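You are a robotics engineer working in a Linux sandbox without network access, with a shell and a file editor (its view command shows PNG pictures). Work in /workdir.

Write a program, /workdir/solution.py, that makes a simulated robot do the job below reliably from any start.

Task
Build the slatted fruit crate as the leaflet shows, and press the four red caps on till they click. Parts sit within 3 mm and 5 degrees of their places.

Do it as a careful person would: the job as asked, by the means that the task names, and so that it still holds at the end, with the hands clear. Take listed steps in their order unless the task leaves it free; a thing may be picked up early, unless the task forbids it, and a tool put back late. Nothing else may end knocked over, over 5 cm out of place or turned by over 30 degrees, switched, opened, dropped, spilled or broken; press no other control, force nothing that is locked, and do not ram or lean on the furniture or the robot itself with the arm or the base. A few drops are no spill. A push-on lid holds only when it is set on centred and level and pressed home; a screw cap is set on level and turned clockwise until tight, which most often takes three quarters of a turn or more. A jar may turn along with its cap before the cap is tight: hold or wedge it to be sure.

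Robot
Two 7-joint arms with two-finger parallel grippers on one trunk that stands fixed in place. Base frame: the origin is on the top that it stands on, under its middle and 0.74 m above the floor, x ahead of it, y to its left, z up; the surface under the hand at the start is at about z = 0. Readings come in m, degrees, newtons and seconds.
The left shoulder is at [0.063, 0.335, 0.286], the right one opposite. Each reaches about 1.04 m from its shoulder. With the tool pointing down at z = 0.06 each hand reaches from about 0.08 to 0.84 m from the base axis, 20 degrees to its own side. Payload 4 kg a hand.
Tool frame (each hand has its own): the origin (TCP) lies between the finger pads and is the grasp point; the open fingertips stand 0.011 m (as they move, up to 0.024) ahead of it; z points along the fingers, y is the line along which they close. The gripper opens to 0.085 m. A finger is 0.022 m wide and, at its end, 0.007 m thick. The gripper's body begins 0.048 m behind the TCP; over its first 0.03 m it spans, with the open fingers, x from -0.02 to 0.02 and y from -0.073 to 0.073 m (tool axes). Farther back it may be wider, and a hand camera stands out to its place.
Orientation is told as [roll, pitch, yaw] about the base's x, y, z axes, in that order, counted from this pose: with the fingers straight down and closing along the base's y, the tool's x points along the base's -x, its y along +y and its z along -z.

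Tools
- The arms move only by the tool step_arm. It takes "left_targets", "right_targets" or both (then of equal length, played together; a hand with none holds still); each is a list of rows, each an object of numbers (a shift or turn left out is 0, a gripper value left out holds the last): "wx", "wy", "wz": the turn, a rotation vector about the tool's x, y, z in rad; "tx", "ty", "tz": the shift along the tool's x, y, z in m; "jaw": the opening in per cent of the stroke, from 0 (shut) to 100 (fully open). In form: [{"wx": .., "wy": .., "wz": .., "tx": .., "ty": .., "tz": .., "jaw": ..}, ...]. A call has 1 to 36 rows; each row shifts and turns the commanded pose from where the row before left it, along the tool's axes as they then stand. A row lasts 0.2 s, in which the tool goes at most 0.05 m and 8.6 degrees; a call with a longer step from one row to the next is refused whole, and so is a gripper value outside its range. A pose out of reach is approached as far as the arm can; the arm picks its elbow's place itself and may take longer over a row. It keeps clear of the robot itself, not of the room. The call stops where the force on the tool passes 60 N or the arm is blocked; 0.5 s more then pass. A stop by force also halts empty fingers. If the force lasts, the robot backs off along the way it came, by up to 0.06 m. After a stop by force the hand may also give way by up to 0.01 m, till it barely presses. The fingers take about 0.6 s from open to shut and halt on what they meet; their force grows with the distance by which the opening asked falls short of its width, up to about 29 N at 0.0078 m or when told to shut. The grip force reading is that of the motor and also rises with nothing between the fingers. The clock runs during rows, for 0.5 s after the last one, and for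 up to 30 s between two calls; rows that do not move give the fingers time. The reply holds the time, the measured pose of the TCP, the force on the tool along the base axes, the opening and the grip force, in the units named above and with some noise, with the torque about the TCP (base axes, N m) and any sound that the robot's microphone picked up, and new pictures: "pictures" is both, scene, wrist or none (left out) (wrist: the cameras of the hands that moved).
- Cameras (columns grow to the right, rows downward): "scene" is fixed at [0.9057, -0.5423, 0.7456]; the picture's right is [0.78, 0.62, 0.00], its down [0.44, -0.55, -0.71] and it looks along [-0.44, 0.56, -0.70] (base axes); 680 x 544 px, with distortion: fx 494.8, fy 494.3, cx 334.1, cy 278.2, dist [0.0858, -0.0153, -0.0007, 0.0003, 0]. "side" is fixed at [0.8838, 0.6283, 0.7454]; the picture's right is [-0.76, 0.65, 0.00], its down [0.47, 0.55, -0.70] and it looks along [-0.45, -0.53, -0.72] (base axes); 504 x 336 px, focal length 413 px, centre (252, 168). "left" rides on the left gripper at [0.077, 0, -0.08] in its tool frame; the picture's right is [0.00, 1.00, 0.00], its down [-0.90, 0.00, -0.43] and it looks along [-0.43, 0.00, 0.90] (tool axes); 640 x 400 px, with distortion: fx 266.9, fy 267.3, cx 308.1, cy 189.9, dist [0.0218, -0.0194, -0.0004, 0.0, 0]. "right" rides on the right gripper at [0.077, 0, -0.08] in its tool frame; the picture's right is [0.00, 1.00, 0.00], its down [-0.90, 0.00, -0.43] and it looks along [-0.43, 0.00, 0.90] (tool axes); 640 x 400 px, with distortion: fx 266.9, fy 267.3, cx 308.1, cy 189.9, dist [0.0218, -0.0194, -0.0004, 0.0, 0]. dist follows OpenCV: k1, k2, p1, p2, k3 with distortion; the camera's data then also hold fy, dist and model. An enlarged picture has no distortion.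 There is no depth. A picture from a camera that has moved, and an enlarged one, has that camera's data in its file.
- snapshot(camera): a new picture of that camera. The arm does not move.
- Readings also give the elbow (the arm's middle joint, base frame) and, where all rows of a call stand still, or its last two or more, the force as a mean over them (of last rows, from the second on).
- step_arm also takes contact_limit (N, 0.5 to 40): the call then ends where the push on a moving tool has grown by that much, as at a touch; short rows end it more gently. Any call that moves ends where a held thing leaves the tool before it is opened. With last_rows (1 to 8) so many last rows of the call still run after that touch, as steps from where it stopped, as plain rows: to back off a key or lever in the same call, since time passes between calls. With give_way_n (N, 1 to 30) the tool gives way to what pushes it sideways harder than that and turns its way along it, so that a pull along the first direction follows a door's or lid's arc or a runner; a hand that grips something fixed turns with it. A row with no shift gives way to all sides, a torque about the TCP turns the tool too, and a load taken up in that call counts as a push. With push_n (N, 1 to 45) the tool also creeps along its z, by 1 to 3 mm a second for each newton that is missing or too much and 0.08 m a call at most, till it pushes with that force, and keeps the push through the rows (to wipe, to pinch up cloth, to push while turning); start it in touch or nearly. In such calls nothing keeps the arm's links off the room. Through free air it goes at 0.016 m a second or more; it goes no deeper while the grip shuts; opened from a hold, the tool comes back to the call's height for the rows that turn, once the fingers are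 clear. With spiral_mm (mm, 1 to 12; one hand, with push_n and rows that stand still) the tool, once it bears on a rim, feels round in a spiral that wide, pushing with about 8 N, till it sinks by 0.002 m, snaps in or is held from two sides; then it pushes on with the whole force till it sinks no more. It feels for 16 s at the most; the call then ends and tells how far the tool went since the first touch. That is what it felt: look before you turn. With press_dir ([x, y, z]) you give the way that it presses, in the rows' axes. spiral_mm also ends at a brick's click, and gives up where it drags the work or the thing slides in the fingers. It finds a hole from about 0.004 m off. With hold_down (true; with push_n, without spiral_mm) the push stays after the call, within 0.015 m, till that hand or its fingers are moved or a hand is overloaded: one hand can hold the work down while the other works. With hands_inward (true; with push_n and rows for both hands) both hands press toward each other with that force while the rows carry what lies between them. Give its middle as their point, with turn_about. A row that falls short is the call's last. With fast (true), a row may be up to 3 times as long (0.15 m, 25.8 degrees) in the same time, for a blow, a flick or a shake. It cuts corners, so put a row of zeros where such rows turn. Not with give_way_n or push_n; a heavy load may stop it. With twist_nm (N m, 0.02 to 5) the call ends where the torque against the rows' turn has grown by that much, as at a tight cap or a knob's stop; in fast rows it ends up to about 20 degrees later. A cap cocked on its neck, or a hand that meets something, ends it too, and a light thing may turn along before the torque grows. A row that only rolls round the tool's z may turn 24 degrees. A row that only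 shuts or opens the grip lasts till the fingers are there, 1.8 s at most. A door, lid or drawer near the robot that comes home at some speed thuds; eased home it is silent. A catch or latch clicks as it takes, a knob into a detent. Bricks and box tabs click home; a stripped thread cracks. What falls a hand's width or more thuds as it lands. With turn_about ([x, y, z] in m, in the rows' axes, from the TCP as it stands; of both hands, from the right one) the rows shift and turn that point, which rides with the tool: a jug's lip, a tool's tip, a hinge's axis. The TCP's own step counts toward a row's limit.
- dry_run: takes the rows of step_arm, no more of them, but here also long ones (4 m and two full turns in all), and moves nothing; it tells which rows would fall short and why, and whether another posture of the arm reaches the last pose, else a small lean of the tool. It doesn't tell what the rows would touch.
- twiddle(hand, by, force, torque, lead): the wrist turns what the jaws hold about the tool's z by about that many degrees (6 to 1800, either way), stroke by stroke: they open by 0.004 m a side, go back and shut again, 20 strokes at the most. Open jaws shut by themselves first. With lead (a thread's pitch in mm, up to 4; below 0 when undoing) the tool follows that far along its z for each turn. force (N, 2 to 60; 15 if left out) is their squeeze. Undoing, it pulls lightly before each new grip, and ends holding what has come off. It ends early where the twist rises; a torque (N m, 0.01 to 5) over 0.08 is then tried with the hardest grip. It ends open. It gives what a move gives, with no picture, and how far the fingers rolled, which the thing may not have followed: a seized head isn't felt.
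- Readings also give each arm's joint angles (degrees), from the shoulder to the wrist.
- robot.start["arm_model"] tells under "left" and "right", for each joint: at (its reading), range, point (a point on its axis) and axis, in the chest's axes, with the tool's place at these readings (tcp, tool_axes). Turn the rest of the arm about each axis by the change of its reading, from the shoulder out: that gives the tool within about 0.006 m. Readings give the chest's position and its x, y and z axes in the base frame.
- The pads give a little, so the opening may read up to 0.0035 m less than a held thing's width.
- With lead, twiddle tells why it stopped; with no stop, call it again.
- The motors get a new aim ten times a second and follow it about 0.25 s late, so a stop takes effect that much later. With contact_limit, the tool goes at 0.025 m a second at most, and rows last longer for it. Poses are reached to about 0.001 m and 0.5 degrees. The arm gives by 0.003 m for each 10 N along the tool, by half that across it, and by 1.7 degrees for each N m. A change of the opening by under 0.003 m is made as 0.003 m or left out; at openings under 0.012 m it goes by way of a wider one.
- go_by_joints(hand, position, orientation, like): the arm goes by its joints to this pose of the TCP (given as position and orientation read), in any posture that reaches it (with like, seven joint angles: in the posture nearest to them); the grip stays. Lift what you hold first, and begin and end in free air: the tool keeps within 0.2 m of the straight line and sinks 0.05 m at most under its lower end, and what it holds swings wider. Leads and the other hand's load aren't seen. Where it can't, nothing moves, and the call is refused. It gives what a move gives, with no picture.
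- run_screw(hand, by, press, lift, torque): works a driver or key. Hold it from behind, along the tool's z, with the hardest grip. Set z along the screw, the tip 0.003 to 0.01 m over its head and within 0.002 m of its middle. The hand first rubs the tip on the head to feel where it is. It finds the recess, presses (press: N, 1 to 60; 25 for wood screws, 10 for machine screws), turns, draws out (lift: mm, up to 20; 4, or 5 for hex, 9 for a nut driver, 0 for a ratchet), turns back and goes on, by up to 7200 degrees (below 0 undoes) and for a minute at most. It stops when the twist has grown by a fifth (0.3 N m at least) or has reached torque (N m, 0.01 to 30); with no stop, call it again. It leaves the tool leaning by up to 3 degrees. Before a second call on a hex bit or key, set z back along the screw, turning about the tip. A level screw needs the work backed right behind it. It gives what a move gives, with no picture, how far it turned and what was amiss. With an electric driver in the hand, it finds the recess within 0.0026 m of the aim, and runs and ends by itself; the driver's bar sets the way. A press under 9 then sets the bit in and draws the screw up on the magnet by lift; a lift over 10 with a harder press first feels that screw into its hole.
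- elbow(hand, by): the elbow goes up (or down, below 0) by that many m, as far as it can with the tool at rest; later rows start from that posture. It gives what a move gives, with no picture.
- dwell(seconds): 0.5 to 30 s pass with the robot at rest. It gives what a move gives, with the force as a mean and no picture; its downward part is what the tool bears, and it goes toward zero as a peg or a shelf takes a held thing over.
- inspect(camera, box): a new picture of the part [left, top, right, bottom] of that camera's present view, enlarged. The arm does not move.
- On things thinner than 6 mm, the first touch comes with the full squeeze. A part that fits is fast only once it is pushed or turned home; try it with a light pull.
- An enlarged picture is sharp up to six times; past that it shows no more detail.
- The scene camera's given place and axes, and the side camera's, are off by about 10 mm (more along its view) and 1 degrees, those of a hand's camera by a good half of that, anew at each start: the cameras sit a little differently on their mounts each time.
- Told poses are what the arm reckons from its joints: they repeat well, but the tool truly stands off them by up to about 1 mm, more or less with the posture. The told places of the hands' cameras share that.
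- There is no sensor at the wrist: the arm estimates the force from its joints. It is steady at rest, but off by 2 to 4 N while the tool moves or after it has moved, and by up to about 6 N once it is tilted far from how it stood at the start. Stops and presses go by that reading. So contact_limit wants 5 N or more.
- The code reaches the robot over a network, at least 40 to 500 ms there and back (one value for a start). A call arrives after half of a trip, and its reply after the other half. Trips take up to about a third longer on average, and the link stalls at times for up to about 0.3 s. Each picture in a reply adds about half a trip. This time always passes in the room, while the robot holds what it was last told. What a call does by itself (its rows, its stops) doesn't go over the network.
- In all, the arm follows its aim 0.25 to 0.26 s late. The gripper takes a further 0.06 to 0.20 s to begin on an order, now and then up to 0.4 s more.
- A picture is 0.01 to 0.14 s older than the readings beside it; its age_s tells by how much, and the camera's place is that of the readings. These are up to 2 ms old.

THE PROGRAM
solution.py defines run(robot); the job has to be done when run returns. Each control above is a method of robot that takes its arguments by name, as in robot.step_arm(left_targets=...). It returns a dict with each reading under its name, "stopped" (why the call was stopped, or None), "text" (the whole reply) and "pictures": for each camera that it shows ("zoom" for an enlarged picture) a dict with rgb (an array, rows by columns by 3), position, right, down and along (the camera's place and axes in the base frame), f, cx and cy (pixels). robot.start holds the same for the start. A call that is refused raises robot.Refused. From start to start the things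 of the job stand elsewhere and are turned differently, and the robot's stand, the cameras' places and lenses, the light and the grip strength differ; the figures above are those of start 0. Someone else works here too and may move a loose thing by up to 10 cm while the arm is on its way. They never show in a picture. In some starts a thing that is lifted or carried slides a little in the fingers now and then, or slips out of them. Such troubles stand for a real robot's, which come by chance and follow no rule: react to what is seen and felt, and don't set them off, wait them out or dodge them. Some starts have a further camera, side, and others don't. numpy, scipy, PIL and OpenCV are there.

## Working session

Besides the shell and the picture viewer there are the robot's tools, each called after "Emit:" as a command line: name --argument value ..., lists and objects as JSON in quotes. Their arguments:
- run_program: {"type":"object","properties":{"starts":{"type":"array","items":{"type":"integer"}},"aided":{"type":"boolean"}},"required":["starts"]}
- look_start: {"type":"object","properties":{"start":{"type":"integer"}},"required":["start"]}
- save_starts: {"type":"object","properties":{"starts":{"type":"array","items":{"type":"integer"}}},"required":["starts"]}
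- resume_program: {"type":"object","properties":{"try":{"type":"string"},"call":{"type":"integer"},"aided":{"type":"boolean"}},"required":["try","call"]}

Start 0 reads:
t: 0.0
left_position: [0.407, 0.4535, 0.322]
left_orientation: [0.0, -0.1, 0.0]
left_ft_force: [0.0, 0.0, 0.0]
left_moment: [0.0, 0.0, 0.0]
left_width: 0.0851
left_gripper_force: 0.0
left_joint angles: [32.3, 12.8, 64.9, 96.1, -11.8, 78.5, -145.6]
left_elbow: [0.1489, 0.2851, 0.6951]
right_position: [0.3765, -0.0066, 0.2892]
right_orientation: [0.0, -0.1, 0.2]
right_ft_force: [0.0, 0.0, 0.0]
right_moment: [0.0, 0.0, 0.0]
right_width: 0.0851
right_gripper_force: 0.0
right_joint angles: [43.3, 20.8, -3.1, 84.2, 1.2, 75.0, 133.6]
right_elbow: [0.172, -0.232, 0.679]
chest position: [-0.0, 0.0001, 0.2858]
chest axes: [[1.0, -0.0002, 0.0], [0.0002, 1.0, 0.0], [0.0, 0.0, 1.0]]
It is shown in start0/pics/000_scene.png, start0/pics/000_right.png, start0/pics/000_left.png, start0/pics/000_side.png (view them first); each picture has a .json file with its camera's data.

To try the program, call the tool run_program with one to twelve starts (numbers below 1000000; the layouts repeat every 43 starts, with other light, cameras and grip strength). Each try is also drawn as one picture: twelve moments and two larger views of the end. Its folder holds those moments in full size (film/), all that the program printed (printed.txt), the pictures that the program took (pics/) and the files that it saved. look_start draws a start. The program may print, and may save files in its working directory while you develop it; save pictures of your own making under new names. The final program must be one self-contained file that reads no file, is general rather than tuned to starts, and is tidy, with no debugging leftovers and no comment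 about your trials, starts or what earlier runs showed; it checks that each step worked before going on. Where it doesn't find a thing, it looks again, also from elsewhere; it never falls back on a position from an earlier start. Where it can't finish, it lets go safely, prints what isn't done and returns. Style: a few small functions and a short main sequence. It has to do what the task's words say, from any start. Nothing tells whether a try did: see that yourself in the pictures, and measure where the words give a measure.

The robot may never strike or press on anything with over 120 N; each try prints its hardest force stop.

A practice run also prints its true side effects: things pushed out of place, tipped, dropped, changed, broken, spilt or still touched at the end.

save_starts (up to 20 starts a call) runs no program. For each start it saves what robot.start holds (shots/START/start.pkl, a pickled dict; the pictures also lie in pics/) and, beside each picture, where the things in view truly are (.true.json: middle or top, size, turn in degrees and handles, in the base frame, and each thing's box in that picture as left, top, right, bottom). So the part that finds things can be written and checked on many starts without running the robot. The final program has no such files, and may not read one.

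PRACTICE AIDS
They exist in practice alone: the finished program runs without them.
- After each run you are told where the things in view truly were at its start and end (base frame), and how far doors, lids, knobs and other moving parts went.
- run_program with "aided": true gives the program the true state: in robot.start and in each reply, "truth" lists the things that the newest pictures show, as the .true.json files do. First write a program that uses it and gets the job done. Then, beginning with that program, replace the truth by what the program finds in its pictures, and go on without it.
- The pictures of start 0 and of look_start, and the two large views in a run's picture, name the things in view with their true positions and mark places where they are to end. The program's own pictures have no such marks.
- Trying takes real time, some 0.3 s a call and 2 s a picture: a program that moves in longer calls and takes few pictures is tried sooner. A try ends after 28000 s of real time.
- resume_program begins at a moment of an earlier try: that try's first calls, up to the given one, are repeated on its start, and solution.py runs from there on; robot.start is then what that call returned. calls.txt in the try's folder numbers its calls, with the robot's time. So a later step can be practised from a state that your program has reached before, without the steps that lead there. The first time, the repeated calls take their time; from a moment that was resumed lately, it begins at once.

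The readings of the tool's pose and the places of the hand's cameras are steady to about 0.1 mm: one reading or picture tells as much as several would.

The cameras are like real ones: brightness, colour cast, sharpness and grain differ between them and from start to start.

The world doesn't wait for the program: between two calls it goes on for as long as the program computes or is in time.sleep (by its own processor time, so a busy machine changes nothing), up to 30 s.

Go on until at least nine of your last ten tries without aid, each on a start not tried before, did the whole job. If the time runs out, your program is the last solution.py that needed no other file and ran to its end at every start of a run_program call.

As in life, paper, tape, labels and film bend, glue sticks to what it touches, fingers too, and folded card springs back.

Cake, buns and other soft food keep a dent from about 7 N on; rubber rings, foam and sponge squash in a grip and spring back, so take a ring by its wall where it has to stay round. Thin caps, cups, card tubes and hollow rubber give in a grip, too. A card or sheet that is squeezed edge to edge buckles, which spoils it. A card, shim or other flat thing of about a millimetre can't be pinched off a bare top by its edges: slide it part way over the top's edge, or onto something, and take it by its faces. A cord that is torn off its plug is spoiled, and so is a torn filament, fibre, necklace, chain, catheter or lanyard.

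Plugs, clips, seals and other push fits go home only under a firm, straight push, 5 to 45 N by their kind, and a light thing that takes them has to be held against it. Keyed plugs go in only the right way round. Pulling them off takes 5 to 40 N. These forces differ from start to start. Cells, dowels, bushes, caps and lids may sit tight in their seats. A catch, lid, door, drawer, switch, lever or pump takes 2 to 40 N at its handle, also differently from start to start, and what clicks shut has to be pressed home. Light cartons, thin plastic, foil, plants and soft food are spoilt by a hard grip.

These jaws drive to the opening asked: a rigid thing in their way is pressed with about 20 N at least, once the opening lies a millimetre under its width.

```bash
cd /workdir; ls -laR . | head -50; cat start0/pics/*.json; nproc; free -g
```

```text
.:
total 16
drwxr-xr-x  4 agent agent 4096 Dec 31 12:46 .
drwxr-xr-x 22 root  root  4096 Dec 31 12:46 ..
drwxr-xr-x  2 agent agent 4096 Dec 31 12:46 pics
drwxr-xr-x  3 agent agent 4096 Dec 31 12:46 start0

./pics:
total 8
drwxr-xr-x 2 agent agent 4096 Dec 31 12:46 .
drwxr-xr-x 4 agent agent 4096 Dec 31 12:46 ..

./start0:
total 12
drwxr-xr-x 3 agent agent 4096 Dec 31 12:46 .
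drwxr-xr-x 4 agent agent 4096 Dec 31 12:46 ..
drwxr-xr-x 2 agent agent 4096 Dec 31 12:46 pics

./start0/pics:
total 1532
drwxr-xr-x 2 agent agent   4096 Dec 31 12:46 .
drwxr-xr-x 3 agent agent   4096 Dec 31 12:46 ..
-rw-r--r-- 1 agent agent    270 Jan  1  1970 000_left.json
-rw-r--r-- 1 agent agent 283143 Jan  1  1970 000_left.png
-rw-r--r-- 1 agent agent    267 Jan  1  1970 000_right.json
-rw-r--r-- 1 agent agent 410464 Jan  1  1970 000_right.png
-rw-r--r-- 1 agent agent    276 Jan  1  1970 000_scene.json
-rw-r--r-- 1 agent agent 549289 Jan  1  1970 000_scene.png
-rw-r--r-- 1 agent agent    198 Jan  1  1970 000_side.json
-rw-r--r-- 1 agent agent 287910 Jan  1  1970 000_side.png
{"position": [0.3299, 0.4528, 0.4025], "right": [0.0014, 1.0, 0.0006], "down": [0.9019, -0.0015, 0.432], "along": [0.432, -0.0002, -0.9019], "f": 266.9, "cx": 308.1, "cy": 189.9, "fy": 267.3, "dist": [0.0218, -0.0194, -0.0004, 0.0, 0], "model": "radial", "age_s": 0.025}{"position": [0.3006, -0.0065, 0.3687], "right": [-0.0015, 1.0, 0.0], "down": [0.902, 0.0015, 0.4317], "along": [0.4317, 0.0008, -0.902], "f": 266.9, "cx": 308.1, "cy": 189.9, "fy": 267.3, "dist": [0.0218, -0.0194, -0.0004, 0.0, 0], "model": "radial", "age_s": 0.046}{"position": [0.9057, -0.5423, 0.7456], "right": [0.7834, 0.6215, 0.0], "down": [0.4359, -0.5494, -0.7129], "along": [-0.4431, 0.5584, -0.7013], "f": 494.8, "cx": 334.1, "cy": 278.2, "fy": 494.3, "dist": [0.0858, -0.0153, -0.0007, 0.0003, 0], "model": "radial", "age_s": 0.09}{"position": [0.8838, 0.6283, 0.7454], "right": [-0.7609, 0.6489, 0.0], "down": [0.4651, 0.5454, -0.6973], "along": [-0.4525, -0.5305, -0.7168], "f": 413.2, "cx": 252.0, "cy": 168.0, "age_s": 0.111}2
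               total        used        free      shared  buff/cache   available
Mem:               3           0           3           0           0           3
Swap:              0           0           0
```

View /workdir/start0/pics/000_scene.png

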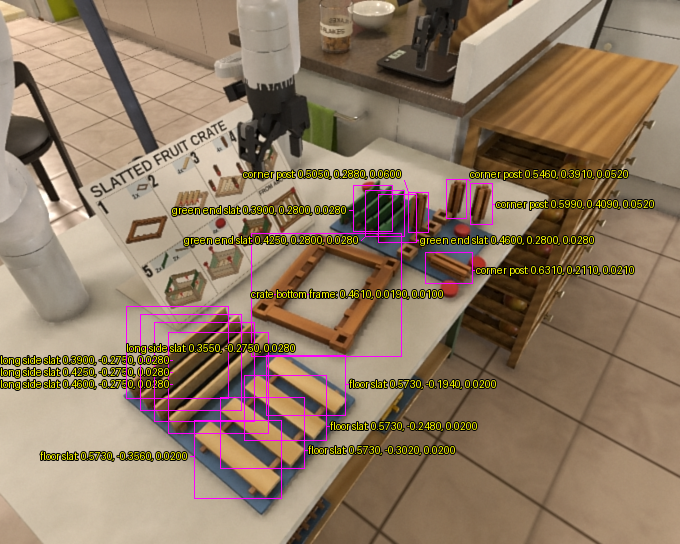

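View /workdir/start0/pics/000_right.png

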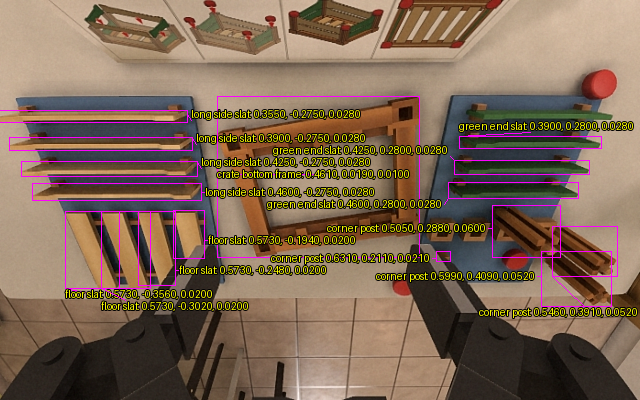

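View /workdir/start0/pics/000_left.png

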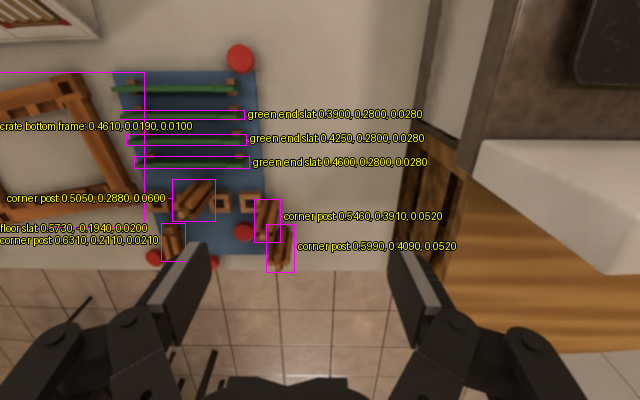

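View /workdir/start0/pics/000_side.png

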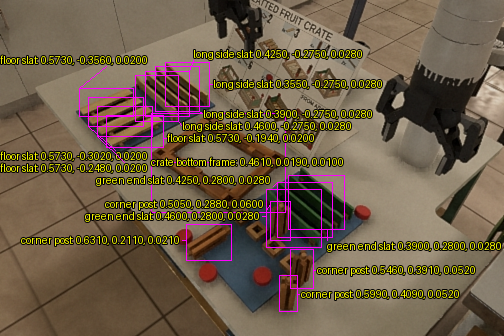

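Emit:
save_starts --starts '[0,1,2,3,4,5,6,7,8,9,10,11,12,13,14,15,16,17,18,19]'

```text
shots/0: start.pkl, pics/000_scene.true.json, pics/000_right.true.json, pics/000_left.true.json, pics/000_side.true.json
shots/1: start.pkl, pics/000_scene.true.json, pics/000_right.true.json, pics/000_left.true.json, pics/000_side.true.json
shots/2: start.pkl, pics/000_scene.true.json, pics/000_right.true.json, pics/000_left.true.json, pics/000_side.true.json
shots/3: start.pkl, pics/000_scene.true.json, pics/000_right.true.json, pics/000_left.true.json, pics/000_side.true.json
shots/4: start.pkl, pics/000_scene.true.json, pics/000_right.true.json, pics/000_left.true.json, pics/000_side.true.json
shots/5: start.pkl, pics/000_scene.true.json, pics/000_right.true.json, pics/000_left.true.json, pics/000_side.true.json
shots/6: start.pkl, pics/000_scene.true.json, pics/000_right.true.json, pics/000_left.true.json, pics/000_side.true.json
shots/7: start.pkl, pics/000_scene.true.json, pics/000_right.true.json, pics/000_left.true.json, pics/000_side.true.json
shots/8: start.pkl, pics/000_scene.true.json, pics/000_right.true.json, pics/000_left.true.json, pics/000_side.true.json
shots/9: start.pkl, pics/000_scene.true.json, pics/000_right.true.json, pics/000_left.true.json, pics/000_side.true.json
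shots/10: start.pkl, pics/000_scene.true.json, pics/000_right.true.json, pics/000_left.true.json, pics/000_side.true.json
shots/11: start.pkl, pics/000_scene.true.json, pics/000_right.true.json, pics/000_left.true.json, pics/000_side.true.json
shots/12: start.pkl, pics/000_scene.true.json, pics/000_right.true.json, pics/000_left.true.json, pics/000_side.true.json
shots/13: start.pkl, pics/000_scene.true.json, pics/000_right.true.json, pics/000_left.true.json, pics/000_side.true.json
shots/14: start.pkl, pics/000_scene.true.json, pics/000_right.true.json, pics/000_left.true.json, pics/000_side.true.json
shots/15: start.pkl, pics/000_scene.true.json, pics/000_right.true.json, pics/000_left.true.json, pics/000_side.true.json
shots/16: start.pkl, pics/000_scene.true.json, pics/000_right.true.json, pics/000_left.true.json, pics/000_side.true.json
shots/17: start.pkl, pics/000_scene.true.json, pics/000_right.true.json, pics/000_left.true.json, pics/000_side.true.json
shots/18: start.pkl, pics/000_scene.true.json, pics/000_right.true.json, pics/000_left.true.json, pics/000_side.true.json
shots/19: start.pkl, pics/000_scene.true.json, pics/000_right.true.json, pics/000_left.true.json, pics/000_side.true.json
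```

```bash
cd /workdir; ls -R shots | head -40; cat shots/0/pics/*scene.true.json
```

```text
shots:
0
1
10
11
12
13
14
15
16
17
18
19
2
3
4
5
6
7
8
9

shots/0:
pics
start.pkl

shots/0/pics:
000_left.json
000_left.png
000_left.true.json
000_right.json
000_right.png
000_right.true.json
000_scene.json
000_scene.png
000_scene.true.json
000_side.json
000_side.png
000_side.true.json

{"time_s": 0.0, "things": [{"name": "crate bottom frame", "centre": [0.461, 0.019, 0.01], "size": [0.264, 0.208, 0.02], "yaw": 100.0, "tilt": 0, "foot_top_z": [0.0, 0.02], "box": [251, 233, 401, 356]}, {"name": "floor slat", "centre": [0.573, -0.356, 0.02], "size": [0.032, 0.15, 0.008], "yaw": 90.0, "tilt": 0, "foot_top_z": [0.016, 0.024], "box": [194, 420, 281, 498]}, {"name": "corner post", "centre": [0.631, 0.211, 0.021], "size": [0.026, 0.026, 0.104], "yaw": -5.0, "tilt": 90, "foot_top_z": [0.008, 0.034], "box": [425, 252, 472, 283]}, {"name": "long side slat", "centre": [0.46, -0.275, 0.028], "size": [0.214, 0.006, 0.04], "yaw": 90.0, "tilt": 0, "foot_top_z": [0.008, 0.048], "box": [168, 332, 268, 433]}, {"name": "green end slat", "centre": [0.46, 0.28, 0.028], "size": [0.158, 0.006, 0.04], "yaw": 90.0, "tilt": 0, "foot_top_z": [0.008, 0.048], "box": [378, 194, 416, 242]}, {"name": "floor slat", "centre": [0.573, -0.302, 0.02], "size": [0.032, 0.15, 0.008], "yaw": 90.0, "tilt": 0, "foot_top_z": [0.016, 0.024], "box": [220, 397, 304, 468]}, {"name": "corner post", "centre": [0.505, 0.288, 0.06], "size": [0.026, 0.026, 0.104], "yaw": -84.0, "tilt": 0, "foot_top_z": [0.008, 0.112], "box": [408, 192, 428, 232]}, {"name": "long side slat", "centre": [0.425, -0.275, 0.028], "size": [0.214, 0.006, 0.04], "yaw": 90.0, "tilt": 0, "foot_top_z": [0.008, 0.048], "box": [154, 322, 254, 421]}, {"name":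 "green end slat", "centre": [0.425, 0.28, 0.028], "size": [0.158, 0.006, 0.04], "yaw": 90.0, "tilt": 0, "foot_top_z": [0.008, 0.048], "box": [365, 190, 404, 236]}, {"name": "floor slat", "centre": [0.573, -0.248, 0.02], "size": [0.032, 0.15, 0.008], "yaw": 90.0, "tilt": 0, "foot_top_z": [0.016, 0.024], "box": [244, 375, 326, 440]}, {"name": "corner post", "centre": [0.599, 0.409, 0.052], "size": [0.026, 0.026, 0.104], "yaw": -133.0, "tilt": 0, "foot_top_z": [0.0, 0.104], "box": [470, 183, 492, 224]}, {"name": "long side slat", "centre": [0.39, -0.275, 0.028], "size": [0.214, 0.006, 0.04], "yaw": 90.0, "tilt": 0, "foot_top_z": [0.008, 0.048], "box": [140, 314, 241, 410]}, {"name": "green end slat", "centre": [0.39, 0.28, 0.028], "size": [0.158, 0.006, 0.04], "yaw": 90.0, "tilt": 0, "foot_top_z": [0.008, 0.048], "box": [353, 185, 392, 231]}, {"name": "floor slat", "centre": [0.573, -0.194, 0.02], "size": [0.032, 0.15, 0.008], "yaw": 90.0, "tilt": 0, "foot_top_z": [0.016, 0.024], "box": [266, 355, 345, 415]}, {"name": "corner post", "centre": [0.546, 0.391, 0.052], "size": [0.026, 0.026, 0.104], "yaw": -179.0, "tilt": 0, "foot_top_z": [0.0, 0.104], "box": [446, 179, 466, 218]}, {"name": "long side slat", "centre": [0.355, -0.275, 0.028], "size": [0.214, 0.006, 0.04], "yaw": 90.0, "tilt": 0, "foot_top_z": [0.008, 0.048], "box": [126, 306, 228, 398]}]}
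```

Emit:
save_starts --starts '[20,21,22,23,24,25,26,27,28,29]'

```text
shots/20: start.pkl, pics/000_scene.true.json, pics/000_right.true.json, pics/000_left.true.json, pics/000_side.true.json
shots/21: start.pkl, pics/000_scene.true.json, pics/000_right.true.json, pics/000_left.true.json, pics/000_side.true.json
shots/22: start.pkl, pics/000_scene.true.json, pics/000_right.true.json, pics/000_left.true.json, pics/000_side.true.json
shots/23: start.pkl, pics/000_scene.true.json, pics/000_right.true.json, pics/000_left.true.json, pics/000_side.true.json
shots/24: start.pkl, pics/000_scene.true.json, pics/000_right.true.json, pics/000_left.true.json, pics/000_side.true.json
shots/25: start.pkl, pics/000_scene.true.json, pics/000_right.true.json, pics/000_left.true.json, pics/000_side.true.json
shots/26: start.pkl, pics/000_scene.true.json, pics/000_right.true.json, pics/000_left.true.json, pics/000_side.true.json
shots/27: start.pkl, pics/000_scene.true.json, pics/000_right.true.json, pics/000_left.true.json, pics/000_side.true.json
shots/28: start.pkl, pics/000_scene.true.json, pics/000_right.true.json, pics/000_left.true.json, pics/000_side.true.json
shots/29: start.pkl, pics/000_scene.true.json, pics/000_right.true.json, pics/000_left.true.json, pics/000_side.true.json
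```

```bash
cd /workdir; cat > tools_list.py <<'E'
import json,glob,sys,pickle
def things(s):
    out={}
    for f in sorted(glob.glob(f'shots/{s}/pics/*.true.json')):
        for t in json.load(open(f))['things']:
            out[(t['name'],tuple(t.get('centre',t.get('top',[]))))]=t
    return [out[k] for k in sorted(out)]
if __name__=='__main__':
  for s in map(int,sys.argv[1:]):
    print('---',s)
    for t in things(s):
        print({k:v for k,v in t.items() if k!='box'}.values().__repr__()[12:])
E
python3 tools_list.py 0 1 2 3; python3 -c "
import pickle
d=pickle.load(open('shots/0/start.pkl','rb'))
for k,v in d.items():
    if k!='pictures': print(k,v)
for k,v in d['pictures'].items(): print(k,{a:(b if a!='rgb' else b.shape) for a,b in v.items()})
"; python3 -c "import cv2,scipy,numpy;print(cv2.__version__,scipy.__version__,numpy.__version__)"; python3 --version; pip list 2>/dev/null
```

```text
--- 0
['corner post', [0.505, 0.288, 0.06], [0.026, 0.026, 0.104], -84.0, 0, [0.008, 0.112]])
['corner post', [0.546, 0.391, 0.052], [0.026, 0.026, 0.104], -179.0, 0, [0.0, 0.104]])
['corner post', [0.599, 0.409, 0.052], [0.026, 0.026, 0.104], -133.0, 0, [0.0, 0.104]])
['corner post', [0.631, 0.211, 0.021], [0.026, 0.026, 0.104], -5.0, 90, [0.008, 0.034]])
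['crate bottom frame', [0.461, 0.019, 0.01], [0.264, 0.208, 0.02], 100.0, 0, [0.0, 0.02]])
['floor slat', [0.573, -0.356, 0.02], [0.032, 0.15, 0.008], 90.0, 0, [0.016, 0.024]])
['floor slat', [0.573, -0.302, 0.02], [0.032, 0.15, 0.008], 90.0, 0, [0.016, 0.024]])
['floor slat', [0.573, -0.248, 0.02], [0.032, 0.15, 0.008], 90.0, 0, [0.016, 0.024]])
['floor slat', [0.573, -0.194, 0.02], [0.032, 0.15, 0.008], 90.0, 0, [0.016, 0.024]])
['green end slat', [0.39, 0.28, 0.028], [0.158, 0.006, 0.04], 90.0, 0, [0.008, 0.048]])
['green end slat', [0.425, 0.28, 0.028], [0.158, 0.006, 0.04], 90.0, 0, [0.008, 0.048]])
['green end slat', [0.46, 0.28, 0.028], [0.158, 0.006, 0.04], 90.0, 0, [0.008, 0.048]])
['long side slat', [0.355, -0.275, 0.028], [0.214, 0.006, 0.04], 90.0, 0, [0.008, 0.048]])
['long side slat', [0.39, -0.275, 0.028], [0.214, 0.006, 0.04], 90.0, 0, [0.008, 0.048]])
['long side slat', [0.425, -0.275, 0.028], [0.214, 0.006, 0.04], 90.0, 0, [0.008, 0.048]])
['long side slat', [0.46, -0.275, 0.028], [0.214, 0.006, 0.04], 90.0, 0, [0.008, 0.048]])
--- 1
['corner post', [0.494, 0.127, 0.033], [0.026, 0.026, 0.104], -155.0, 90, [0.02, 0.046]])
['corner post', [0.499, 0.394, 0.052], [0.026, 0.026, 0.104], 19.0, 0, [0.0, 0.104]])
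['corner post', [0.535, 0.306, 0.062], [0.026, 0.026, 0.104], 90.0, 0, [0.01, 0.114]])
['corner post', [0.563, 0.395, 0.052], [0.026, 0.026, 0.104], 85.0, 0, [0.0, 0.104]])
['crate bottom frame', [0.443, 0.01, 0.01], [0.264, 0.208, 0.02], 91.0, 0, [0.0, 0.02]])
['floor slat', [0.561, -0.191, 0.02], [0.032, 0.15, 0.008], 90.0, 0, [0.016, 0.024]])
['floor slat', [0.562, -0.353, 0.02], [0.032, 0.15, 0.008], 90.0, 0, [0.016, 0.024]])
['floor slat', [0.562, -0.299, 0.02], [0.032, 0.15, 0.008], 90.0, 0, [0.016, 0.024]])
['floor slat', [0.562, -0.245, 0.02], [0.032, 0.15, 0.008], 90.0, 0, [0.016, 0.024]])
['green end slat', [0.39, 0.28, 0.028], [0.158, 0.006, 0.04], 90.0, 0, [0.008, 0.048]])
['green end slat', [0.425, 0.28, 0.028], [0.158, 0.006, 0.04], 90.0, 0, [0.008, 0.048]])
['green end slat', [0.46, 0.28, 0.028], [0.158, 0.006, 0.04], 90.0, 0, [0.008, 0.048]])
['long side slat', [0.344, -0.273, 0.028], [0.214, 0.006, 0.04], 90.0, 0, [0.008, 0.048]])
['long side slat', [0.379, -0.273, 0.028], [0.214, 0.006, 0.04], 90.0, 0, [0.008, 0.048]])
['long side slat', [0.414, -0.273, 0.028], [0.214, 0.006, 0.04], 90.0, 0, [0.008, 0.048]])
['long side slat', [0.449, -0.272, 0.028], [0.214, 0.006, 0.04], 90.0, 0, [0.008, 0.048]])
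--- 2
['corner post', [0.49, 0.256, 0.06], [0.026, 0.026, 0.104], 100.0, 0, [0.008, 0.112]])
['corner post', [0.521, 0.305, 0.062], [0.026, 0.026, 0.104], 92.0, 0, [0.01, 0.114]])
['corner post', [0.575, 0.19, 0.021], [0.026, 0.026, 0.104], -13.0, 90, [0.008, 0.034]])
['corner post', [0.638, 0.157, 0.021], [0.026, 0.026, 0.104], 8.0, 90, [0.008, 0.034]])
['crate bottom frame', [0.466, -0.052, 0.01], [0.264, 0.208, 0.02], -4.0, 0, [0.0, 0.02]])
['floor slat', [0.573, -0.406, 0.02], [0.032, 0.15, 0.008], 90.0, 0, [0.016, 0.024]])
['floor slat', [0.573, -0.352, 0.02], [0.032, 0.15, 0.008], 90.0, 0, [0.016, 0.024]])
['floor slat', [0.573, -0.298, 0.02], [0.032, 0.15, 0.008], 90.0, 0, [0.016, 0.024]])
['floor slat', [0.573, -0.244, 0.02], [0.032, 0.15, 0.008], 90.0, 0, [0.016, 0.024]])
['green end slat', [0.379, 0.223, 0.028], [0.158, 0.006, 0.04], 92.0, 0, [0.008, 0.048]])
['green end slat', [0.414, 0.224, 0.028], [0.158, 0.006, 0.04], 92.0, 0, [0.008, 0.048]])
['green end slat', [0.449, 0.225, 0.028], [0.158, 0.006, 0.04], 92.0, 0, [0.008, 0.048]])
['long side slat', [0.355, -0.325, 0.028], [0.214, 0.006, 0.04], 90.0, 0, [0.008, 0.048]])
['long side slat', [0.39, -0.325, 0.028], [0.214, 0.006, 0.04], 90.0, 0, [0.008, 0.048]])
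['long side slat', [0.425, -0.325, 0.028], [0.214, 0.006, 0.04], 90.0, 0, [0.008, 0.048]])
['long side slat', [0.46, -0.325, 0.028], [0.214, 0.006, 0.04], 90.0, 0, [0.008, 0.048]])
--- 3
['corner post', [0.476, 0.216, 0.053], [0.026, 0.026, 0.104], 123.0, 41, [0.002, 0.105]])
['corner post', [0.579, 0.308, 0.052], [0.026, 0.026, 0.104], -88.0, 0, [0.0, 0.104]])
['corner post', [0.6, 0.106, 0.06], [0.026, 0.026, 0.104], -76.0, 0, [0.008, 0.112]])
['corner post', [0.623, 0.318, 0.052], [0.026, 0.026, 0.104], -179.0, 0, [0.0, 0.104]])
['crate bottom frame', [0.495, -0.084, 0.01], [0.264, 0.208, 0.02], -85.0, 0, [0.0, 0.02]])
['floor slat', [0.568, -0.447, 0.02], [0.032, 0.15, 0.008], 88.0, 0, [0.016, 0.024]])
['floor slat', [0.57, -0.393, 0.02], [0.032, 0.15, 0.008], 88.0, 0, [0.016, 0.024]])
['floor slat', [0.572, -0.339, 0.02], [0.032, 0.15, 0.008], 88.0, 0, [0.016, 0.024]])
['floor slat', [0.574, -0.286, 0.02], [0.032, 0.15, 0.008], 88.0, 0, [0.016, 0.024]])
['green end slat', [0.39, 0.18, 0.028], [0.158, 0.006, 0.04], 90.0, 0, [0.008, 0.048]])
['green end slat', [0.425, 0.18, 0.028], [0.158, 0.006, 0.04], 90.0, 0, [0.008, 0.048]])
['green end slat', [0.459, 0.18, 0.028], [0.158, 0.006, 0.04], 90.0, 5, [0.008, 0.048]])
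['long side slat', [0.353, -0.359, 0.028], [0.214, 0.006, 0.04], 88.0, 0, [0.008, 0.048]])
['long side slat', [0.388, -0.36, 0.028], [0.214, 0.006, 0.04], 88.0, 0, [0.008, 0.048]])
['long side slat', [0.423, -0.361, 0.028], [0.214, 0.006, 0.04], 88.0, 0, [0.008, 0.048]])
['long side slat', [0.458, -0.362, 0.028], [0.214, 0.006, 0.04], 88.0, 0, [0.008, 0.048]])
stopped None
text t: 0.0
left_position: [0.407, 0.4535, 0.322]
left_orientation: [0.0, -0.1, 0.0]
left_ft_force: [0.0, 0.0, 0.0]
left_moment: [0.0, 0.0, 0.0]
left_width: 0.0851
left_gripper_force: 0.0
left_joint angles: [32.3, 12.8, 64.9, 96.1, -11.8, 78.5, -145.6]
left_elbow: [0.1489, 0.2851, 0.6951]
right_position: [0.3765, -0.0066, 0.2892]
right_orientation: [0.0, -0.1, 0.2]
right_ft_force: [0.0, 0.0, 0.0]
right_moment: [0.0, 0.0, 0.0]
right_width: 0.0851
right_gripper_force: 0.0
right_joint angles: [43.3, 20.8, -3.1, 84.2, 1.2, 75.0, 133.6]
right_elbow: [0.172, -0.232, 0.679]
chest position: [-0.0, 0.0001, 0.2858]
chest axes: [[1.0, -0.0002, 0.0], [0.0002, 1.0, 0.0], [0.0, 0.0, 1.0]]
t 0.0
left_position [0.407, 0.4535, 0.322]
left_orientation [0.0, -0.1, 0.0]
left_ft_force [0.0, 0.0, 0.0]
left_moment [0.0, 0.0, 0.0]
left_width 0.0851
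left_gripper_force 0.0
left_joint angles [32.3, 12.8, 64.9, 96.1, -11.8, 78.5, -145.6]
left_elbow [0.1489, 0.2851, 0.6951]
right_position [0.3765, -0.0066, 0.2892]
right_orientation [0.0, -0.1, 0.2]
right_ft_force [0.0, 0.0, 0.0]
right_moment [0.0, 0.0, 0.0]
right_width 0.0851
right_gripper_force 0.0
right_joint angles [43.3, 20.8, -3.1, 84.2, 1.2, 75.0, 133.6]
right_elbow [0.172, -0.232, 0.679]
chest position [-0.0, 0.0001, 0.2858]
chest axes [[1.0, -0.0002, 0.0], [0.0002, 1.0, 0.0], [0.0, 0.0, 1.0]]
arm_model {'left': {'at': [32.28, 12.84, 64.87, 96.09, -11.84, 78.53, -145.61], 'range': [[-175.0, 175.0], [-126.0, 126.0], [-175.0, 175.0], [2.0, 145.0], [-175.0, 175.0], [-117.0, 117.0], [-175.0, 175.0]], 'point': [[0.06, 0.33, -0.1283], [0.0629, 0.3345, 0.0], [0.1058, 0.315, 0.2052], [0.1486, 0.2847, 0.409], [0.3205, 0.3949, 0.3666], [0.4063, 0.4534, 0.3457], [0.4067, 0.4534, 0.1783]], 'axis': [[0.0, 0.0, -1.0], [0.534, 0.8455, 0.0], [0.1879, -0.1186, 0.975], [-0.5195, 0.8304, 0.2012], [0.8089, 0.5538, -0.1972], [-0.5649, 0.8251, -0.0001], [0.0014, 0.0009, -1.0]], 'slides': [False, False, False, False, False, False, False], 'tcp': [0.4069, 0.4535, 0.0362], 'tool_axes': [[-1.0, -0.0001, -0.0014], [-0.0001, 1.0, 0.0009], [0.0014, 0.0009, -1.0]]}, 'right': {'at': [43.29, 20.79, -3.14, 84.17, 1.16, 75.0, 133.64], 'range': [[-175.0, 175.0], [-126.0, 126.0], [-175.0, 175.0], [2.0, 145.0], [-175.0, 175.0], [-117.0, 117.0], [-175.0, 175.0]], 'point': [[0.06, -0.33, -0.1283], [0.0637, -0.3339, 0.0], [0.1224, -0.2873, 0.1967], [0.1722, -0.2317, 0.3935], [0.3061, -0.0812, 0.3399], [0.3764, -0.0068, 0.3126], [0.3764, -0.0065, 0.1452]], 'axis': [[0.0, 0.0, 1.0], [-0.6857, 0.7279, 0.0], [-0.2584, -0.2434, -0.9349], [-0.722, 0.6916, 0.0195], [-0.6648, -0.7012, 0.2577], [-0.7258, 0.688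, -0.0001], [-0.0009, -0.0007, 1.0]], 'slides': [False, False, False, False, False, False, False], 'tcp': [0.3766, -0.0064, 0.0031], 'tool_axes': [[-1.0, -0.003, -0.0009], [-0.003, 1.0, 0.0007], [0.0009, 0.0007, -1.0]]}}
scene {'position': array([ 0.9057, -0.5423,  0.7456]), 'right': array([0.7834, 0.6215, 0.    ]), 'down': array([ 0.4359, -0.5494, -0.7129]), 'along': array([-0.4431,  0.5584, -0.7013]), 'f': 494.8, 'cx': 334.1, 'cy': 278.2, 'fy': 494.3, 'dist': array([ 0.0858, -0.0153, -0.0007,  0.0003,  0.    ]), 'model': 'radial', 'age_s': 0.09, 'rgb': (544, 680, 3)}
right {'position': array([ 0.3006, -0.0065,  0.3687]), 'right': array([-0.0015,  1.    ,  0.    ]), 'down': array([0.902 , 0.0015, 0.4317]), 'along': array([ 4.317e-01,  8.000e-04, -9.020e-01]), 'f': 266.9, 'cx': 308.1, 'cy': 189.9, 'fy': 267.3, 'dist': array([ 0.0218, -0.0194, -0.0004,  0.    ,  0.    ]), 'model': 'radial', 'age_s': 0.046, 'rgb': (400, 640, 3)}
left {'position': array([0.3299, 0.4528, 0.4025]), 'right': array([1.4e-03, 1.0e+00, 6.0e-04]), 'down': array([ 0.9019, -0.0015,  0.432 ]), 'along': array([ 4.320e-01, -2.000e-04, -9.019e-01]), 'f': 266.9, 'cx': 308.1, 'cy': 189.9, 'fy': 267.3, 'dist': array([ 0.0218, -0.0194, -0.0004,  0.    ,  0.    ]), 'model': 'radial', 'age_s': 0.025, 'rgb': (400, 640, 3)}
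side {'position': array([0.8838, 0.6283, 0.7454]), 'right': array([-0.7609,  0.6489,  0.    ]), 'down': array([ 0.4651,  0.5454, -0.6973]), 'along': array([-0.4525, -0.5305, -0.7168]), 'f': 413.2, 'cx': 252.0, 'cy': 168.0, 'age_s': 0.111, 'rgb': (336, 504, 3)}
4.12.0 1.16.1 2.3.5
Python 3.13.15
```

```bash
cd /workdir; mkdir -p v; cat > mont.py <<'E'
import sys,cv2,numpy as np
def mont(ims,cols,out,scale=1):
    h=max(i.shape[0] for i in ims);w=max(i.shape[1] for i in ims)
    rows=(len(ims)+cols-1)//cols
    M=np.zeros((rows*h,cols*w,3),np.uint8)
    for k,i in enumerate(ims):
        M[k//cols*h:k//cols*h+i.shape[0],k%cols*w:k%cols*w+i.shape[1]]=i
    if scale!=1: M=cv2.resize(M,None,fx=scale,fy=scale,interpolation=cv2.INTER_CUBIC if scale>1 else cv2.INTER_AREA)
    cv2.imwrite(out,M)
if __name__=='__main__':
    out,cols,scale=sys.argv[1],int(sys.argv[2]),float(sys.argv[3])
    ims=[]
    for f in sys.argv[4:]:
        i=cv2.imread(f); cv2.putText(i,f[-28:],(3,14),0,0.45,(0,255,255),1); ims.append(i)
    mont(ims,cols,out,scale)
E
python3 mont.py v/a.png 3 1 shots/{0,1,2,3,4,5}/pics/000_scene.png
python3 mont.py v/b.png 3 1 shots/{0,1,2,3,4,5,6,7,8}/pics/000_right.png
python3 - <<'E'
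from tools_list import things
for s in range(30):
    print(s)
    for t in things(s):
        if t['name'] in('corner post','crate bottom frame') or t['tilt']>1 or 'slat' not in t['name']:
            print('   ',t['name'],t.get('centre'),t['yaw'],t['tilt'],t['foot_top_z'])
E
```

```text
0
    corner post [0.505, 0.288, 0.06] -84.0 0 [0.008, 0.112]
    corner post [0.546, 0.391, 0.052] -179.0 0 [0.0, 0.104]
    corner post [0.599, 0.409, 0.052] -133.0 0 [0.0, 0.104]
    corner post [0.631, 0.211, 0.021] -5.0 90 [0.008, 0.034]
    crate bottom frame [0.461, 0.019, 0.01] 100.0 0 [0.0, 0.02]
1
    corner post [0.494, 0.127, 0.033] -155.0 90 [0.02, 0.046]
    corner post [0.499, 0.394, 0.052] 19.0 0 [0.0, 0.104]
    corner post [0.535, 0.306, 0.062] 90.0 0 [0.01, 0.114]
    corner post [0.563, 0.395, 0.052] 85.0 0 [0.0, 0.104]
    crate bottom frame [0.443, 0.01, 0.01] 91.0 0 [0.0, 0.02]
2
    corner post [0.49, 0.256, 0.06] 100.0 0 [0.008, 0.112]
    corner post [0.521, 0.305, 0.062] 92.0 0 [0.01, 0.114]
    corner post [0.575, 0.19, 0.021] -13.0 90 [0.008, 0.034]
    corner post [0.638, 0.157, 0.021] 8.0 90 [0.008, 0.034]
    crate bottom frame [0.466, -0.052, 0.01] -4.0 0 [0.0, 0.02]
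3
    corner post [0.476, 0.216, 0.053] 123.0 41 [0.002, 0.105]
    corner post [0.579, 0.308, 0.052] -88.0 0 [0.0, 0.104]
    corner post [0.6, 0.106, 0.06] -76.0 0 [0.008, 0.112]
    corner post [0.623, 0.318, 0.052] -179.0 0 [0.0, 0.104]
    crate bottom frame [0.495, -0.084, 0.01] -85.0 0 [0.0, 0.02]
    green end slat [0.459, 0.18, 0.028] 90.0 5 [0.008, 0.048]
4
    corner post [0.54, 0.14, 0.06] 143.0 0 [0.008, 0.112]
    corner post [0.576, 0.043, 0.062] 88.0 0 [0.01, 0.114]
    corner post [0.581, 0.199, 0.062] 88.0 0 [0.01, 0.114]
    corner post [0.645, 0.258, 0.052] -9.0 0 [0.0, 0.104]
    crate bottom frame [0.502, -0.139, 0.01] 92.0 0 [0.0, 0.02]
5
    corner post [0.535, 0.394, 0.052] 180.0 0 [0.0, 0.104]
    corner post [0.552, 0.197, 0.06] 95.0 0 [0.008, 0.112]
    corner post [0.585, 0.254, 0.062] 90.0 0 [0.01, 0.114]
    corner post [0.585, 0.358, 0.062] 90.0 0 [0.01, 0.114]
    crate bottom frame [0.555, 0.006, 0.01] 19.0 0 [0.0, 0.02]
6
    corner post [0.523, 0.157, 0.05] 0.0 52 [0.008, 0.093]
    corner post [0.544, 0.195, 0.06] 4.0 0 [0.008, 0.112]
    corner post [0.609, 0.07, 0.052] 11.0 0 [0.0, 0.104]
    corner post [0.617, 0.228, 0.06] 8.0 0 [0.008, 0.112]
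    crate bottom frame [0.47, -0.069, 0.01] 89.0 0 [0.0, 0.02]
    green end slat [0.509, 0.18, 0.028] 90.0 5 [0.008, 0.048]
7
    corner post [0.497, 0.162, 0.06] 0.0 0 [0.008, 0.112]
    corner post [0.504, 0.259, 0.06] 176.0 0 [0.008, 0.112]
    corner post [0.535, 0.154, 0.062] 90.0 0 [0.01, 0.114]
    corner post [0.648, 0.26, 0.06] 83.0 0 [0.008, 0.112]
    crate bottom frame [0.446, -0.097, 0.01] 94.0 0 [0.0, 0.02]
8
    corner post [0.523, 0.271, 0.05] 180.0 54 [0.008, 0.093]
    corner post [0.543, 0.103, 0.013] 85.0 90 [0.0, 0.026]
    corner post [0.585, 0.204, 0.062] 90.0 0 [0.01, 0.114]
    corner post [0.585, 0.308, 0.062] 90.0 0 [0.01, 0.114]
    crate bottom frame [0.498, -0.046, 0.01] 88.0 0 [0.0, 0.02]
    green end slat [0.509, 0.23, 0.028] 90.0 5 [0.008, 0.048]
9
    corner post [0.373, 0.405, 0.052] 169.0 0 [0.0, 0.104]
    corner post [0.545, 0.362, 0.06] -168.0 0 [0.008, 0.112]
    corner post [0.585, 0.252, 0.062] 90.0 0 [0.01, 0.114]
    corner post [0.585, 0.304, 0.062] 90.0 0 [0.01, 0.114]
    crate bottom frame [0.464, 0.072, 0.01] 86.0 0 [0.0, 0.02]
10
    corner post [0.544, 0.204, 0.06] 53.0 0 [0.008, 0.112]
    corner post [0.585, 0.102, 0.062] 90.0 0 [0.01, 0.114]
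    corner post [0.592, 0.298, 0.052] -178.0 0 [0.0, 0.104]
    corner post [0.675, 0.308, 0.052] 79.0 0 [0.0, 0.104]
    crate bottom frame [0.516, -0.079, 0.01] 86.0 0 [0.0, 0.02]
11
    corner post [0.545, 0.261, 0.06] 118.0 0 [0.008, 0.112]
    corner post [0.585, 0.152, 0.062] 90.0 0 [0.01, 0.114]
    corner post [0.585, 0.204, 0.062] 90.0 0 [0.01, 0.114]
    corner post [0.675, 0.368, 0.052] -127.0 0 [0.0, 0.104]
    crate bottom frame [0.5, -0.04, 0.01] 90.0 0 [0.0, 0.02]
12
    corner post [0.37, 0.371, 0.052] 73.0 0 [0.0, 0.104]
    corner post [0.523, 0.442, 0.052] 15.0 0 [0.0, 0.104]
    corner post [0.526, 0.263, 0.05] 84.0 45 [0.003, 0.097]
    corner post [0.676, 0.302, 0.021] -37.0 90 [0.008, 0.034]
    crate bottom frame [0.541, 0.029, 0.01] -172.0 0 [0.0, 0.02]
    green end slat [0.509, 0.33, 0.028] 90.0 5 [0.008, 0.048]
13
    corner post [0.47, 0.403, 0.013] 175.0 90 [0.0, 0.026]
    corner post [0.535, 0.204, 0.062] 90.0 0 [0.01, 0.114]
    corner post [0.623, 0.307, 0.021] 172.0 90 [0.008, 0.034]
    corner post [0.66, 0.169, 0.025] -99.0 100 [-0.002, 0.051]
    crate bottom frame [0.444, -0.076, 0.01] -175.0 0 [0.0, 0.02]
14
    corner post [0.533, 0.109, 0.06] -5.0 0 [0.008, 0.112]
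    corner post [0.567, 0.286, 0.013] -27.0 90 [0.0, 0.026]
    corner post [0.638, 0.031, 0.06] 75.0 0 [0.008, 0.112]
    corner post [0.673, 0.259, 0.052] 30.0 0 [0.0, 0.104]
    crate bottom frame [0.511, -0.158, 0.01] 89.0 0 [0.0, 0.02]
15
    corner post [0.442, 0.4, 0.013] 109.0 90 [0.0, 0.026]
    corner post [0.52, 0.305, 0.062] 96.0 0 [0.01, 0.114]
    corner post [0.532, 0.201, 0.062] 96.0 0 [0.01, 0.114]
    corner post [0.644, 0.222, 0.021] -76.0 90 [0.008, 0.034]
    crate bottom frame [0.429, 0.01, 0.01] 90.0 0 [0.0, 0.02]
16
    corner post [0.546, 0.217, 0.021] -97.0 90 [0.008, 0.034]
    corner post [0.555, 0.115, 0.052] 107.0 0 [0.0, 0.104]
    corner post [0.58, 0.344, 0.052] -109.0 0 [0.0, 0.104]
    corner post [0.585, 0.204, 0.062] 90.0 0 [0.01, 0.114]
    crate bottom frame [0.562, -0.058, 0.01] -13.0 0 [0.0, 0.02]
    green end slat [0.509, 0.23, 0.028] 90.0 4 [0.008, 0.048]
17
    corner post [0.505, 0.004, 0.052] -80.0 0 [0.0, 0.104]
    corner post [0.544, 0.226, 0.06] -142.0 0 [0.008, 0.112]
    corner post [0.585, 0.104, 0.062] 90.0 0 [0.01, 0.114]
    corner post [0.585, 0.156, 0.062] 90.0 0 [0.01, 0.114]
    crate bottom frame [0.513, -0.15, 0.01] 92.0 0 [0.0, 0.02]
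18
    corner post [0.523, 0.165, 0.052] -20.0 0 [0.0, 0.104]
    corner post [0.585, 0.306, 0.062] 90.0 0 [0.01, 0.114]
    corner post [0.618, 0.26, 0.06] 95.0 0 [0.008, 0.112]
    corner post [0.635, 0.46, 0.013] 79.0 90 [0.0, 0.026]
    crate bottom frame [0.535, 0.002, 0.01] -3.0 0 [0.0, 0.02]
19
    corner post [0.541, 0.18, 0.06] 170.0 0 [0.008, 0.112]
    corner post [0.585, 0.256, 0.062] 90.0 0 [0.01, 0.114]
    corner post [0.594, 0.353, 0.052] 156.0 0 [0.0, 0.104]
    corner post [0.68, 0.36, 0.052] 64.0 0 [0.0, 0.104]
    crate bottom frame [0.487, -0.029, 0.01] 84.0 0 [0.0, 0.02]
20
    corner post [0.536, 0.242, 0.052] 120.0 0 [0.0, 0.104]
    corner post [0.545, 0.086, 0.021] 177.0 90 [0.008, 0.034]
    corner post [0.585, 0.156, 0.062] 90.0 0 [0.01, 0.114]
    corner post [0.585, 0.208, 0.062] 90.0 0 [0.01, 0.114]
    crate bottom frame [0.488, -0.129, 0.01] 87.0 0 [0.0, 0.02]
    green end slat [0.509, 0.13, 0.028] 90.0 4 [0.008, 0.048]
21
    corner post [0.535, 0.154, 0.062] 90.0 0 [0.01, 0.114]
    corner post [0.556, 0.298, 0.052] 35.0 0 [0.0, 0.104]
    corner post [0.61, 0.056, 0.052] -6.0 0 [0.0, 0.104]
    corner post [0.619, 0.318, 0.052] -17.0 0 [0.0, 0.104]
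    crate bottom frame [0.448, -0.088, 0.01] -80.0 0 [0.0, 0.02]
22
    corner post [0.539, 0.402, 0.06] -104.0 0 [0.008, 0.112]
    corner post [0.574, 0.239, 0.062] 89.0 0 [0.01, 0.114]
    corner post [0.648, 0.449, 0.013] -83.0 90 [0.0, 0.026]
    corner post [0.659, 0.527, 0.013] 79.0 90 [0.0, 0.026]
    crate bottom frame [0.532, 0.051, 0.01] -18.0 0 [0.0, 0.02]
23
    corner post [0.528, 0.196, 0.013] -25.0 90 [0.0, 0.026]
    corner post [0.534, 0.358, 0.044] -164.0 58 [0.001, 0.088]
    crate bottom frame [0.523, 0.042, 0.01] -168.0 0 [0.0, 0.02]
    green end slat [0.509, 0.33, 0.028] 90.0 4 [0.008, 0.048]
    post cap [0.668, 0.3, 0.015] 93.0 0 [0.008, 0.022]
    post cap [0.712, 0.144, 0.007] 6.0 0 [0.0, 0.014]
24
    corner post [0.513, 0.12, 0.052] -85.0 0 [0.0, 0.104]
    corner post [0.541, 0.416, 0.013] 176.0 90 [0.0, 0.026]
    corner post [0.585, 0.204, 0.062] 90.0 0 [0.01, 0.114]
    corner post [0.609, 0.357, 0.052] 57.0 0 [0.0, 0.104]
    crate bottom frame [0.547, -0.047, 0.01] 92.0 0 [0.0, 0.02]
25
    corner post [0.499, 0.178, 0.013] 84.0 90 [0.0, 0.026]
    corner post [0.54, 0.32, 0.06] -4.0 0 [0.008, 0.112]
    corner post [0.553, 0.402, 0.06] -99.0 0 [0.008, 0.112]
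    corner post [0.58, 0.454, 0.052] 175.0 0 [0.0, 0.104]
    crate bottom frame [0.546, 0.018, 0.01] 0.0 0 [0.0, 0.02]
26
    corner post [0.552, 0.212, 0.06] -106.0 0 [0.008, 0.112]
    corner post [0.663, 0.271, 0.021] -95.0 90 [0.008, 0.034]
    corner post [0.684, 0.137, 0.021] 103.0 90 [0.008, 0.034]
    corner post [0.684, 0.362, 0.052] -77.0 0 [0.0, 0.104]
    crate bottom frame [0.489, -0.038, 0.01] 91.0 0 [0.0, 0.02]
27
    corner post [0.323, 0.348, 0.052] 18.0 0 [0.0, 0.104]
    corner post [0.495, 0.365, 0.06] 103.0 0 [0.008, 0.112]
    corner post [0.5, 0.237, 0.06] 70.0 0 [0.008, 0.112]
    corner post [0.563, 0.514, 0.013] -22.0 90 [0.0, 0.026]
    crate bottom frame [0.51, 0.056, 0.01] -180.0 0 [0.0, 0.02]
28
    corner post [0.585, 0.152, 0.062] 90.0 0 [0.01, 0.114]
    corner post [0.585, 0.204, 0.062] 90.0 0 [0.01, 0.114]
    corner post [0.592, 0.344, 0.052] -146.0 0 [0.0, 0.104]
    corner post [0.681, 0.284, 0.021] 171.0 90 [0.008, 0.034]
    crate bottom frame [0.523, -0.037, 0.01] 87.0 0 [0.0, 0.02]
29
    corner post [0.532, 0.45, 0.013] -65.0 90 [0.0, 0.026]
    corner post [0.547, 0.251, 0.06] 3.0 0 [0.008, 0.112]
    corner post [0.619, 0.112, 0.013] 172.0 90 [0.0, 0.026]
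    corner post [0.739, 0.25, 0.013] 159.0 90 [0.0, 0.026]
    crate bottom frame [0.476, 0.03, 0.01] 91.0 0 [0.0, 0.02]
```

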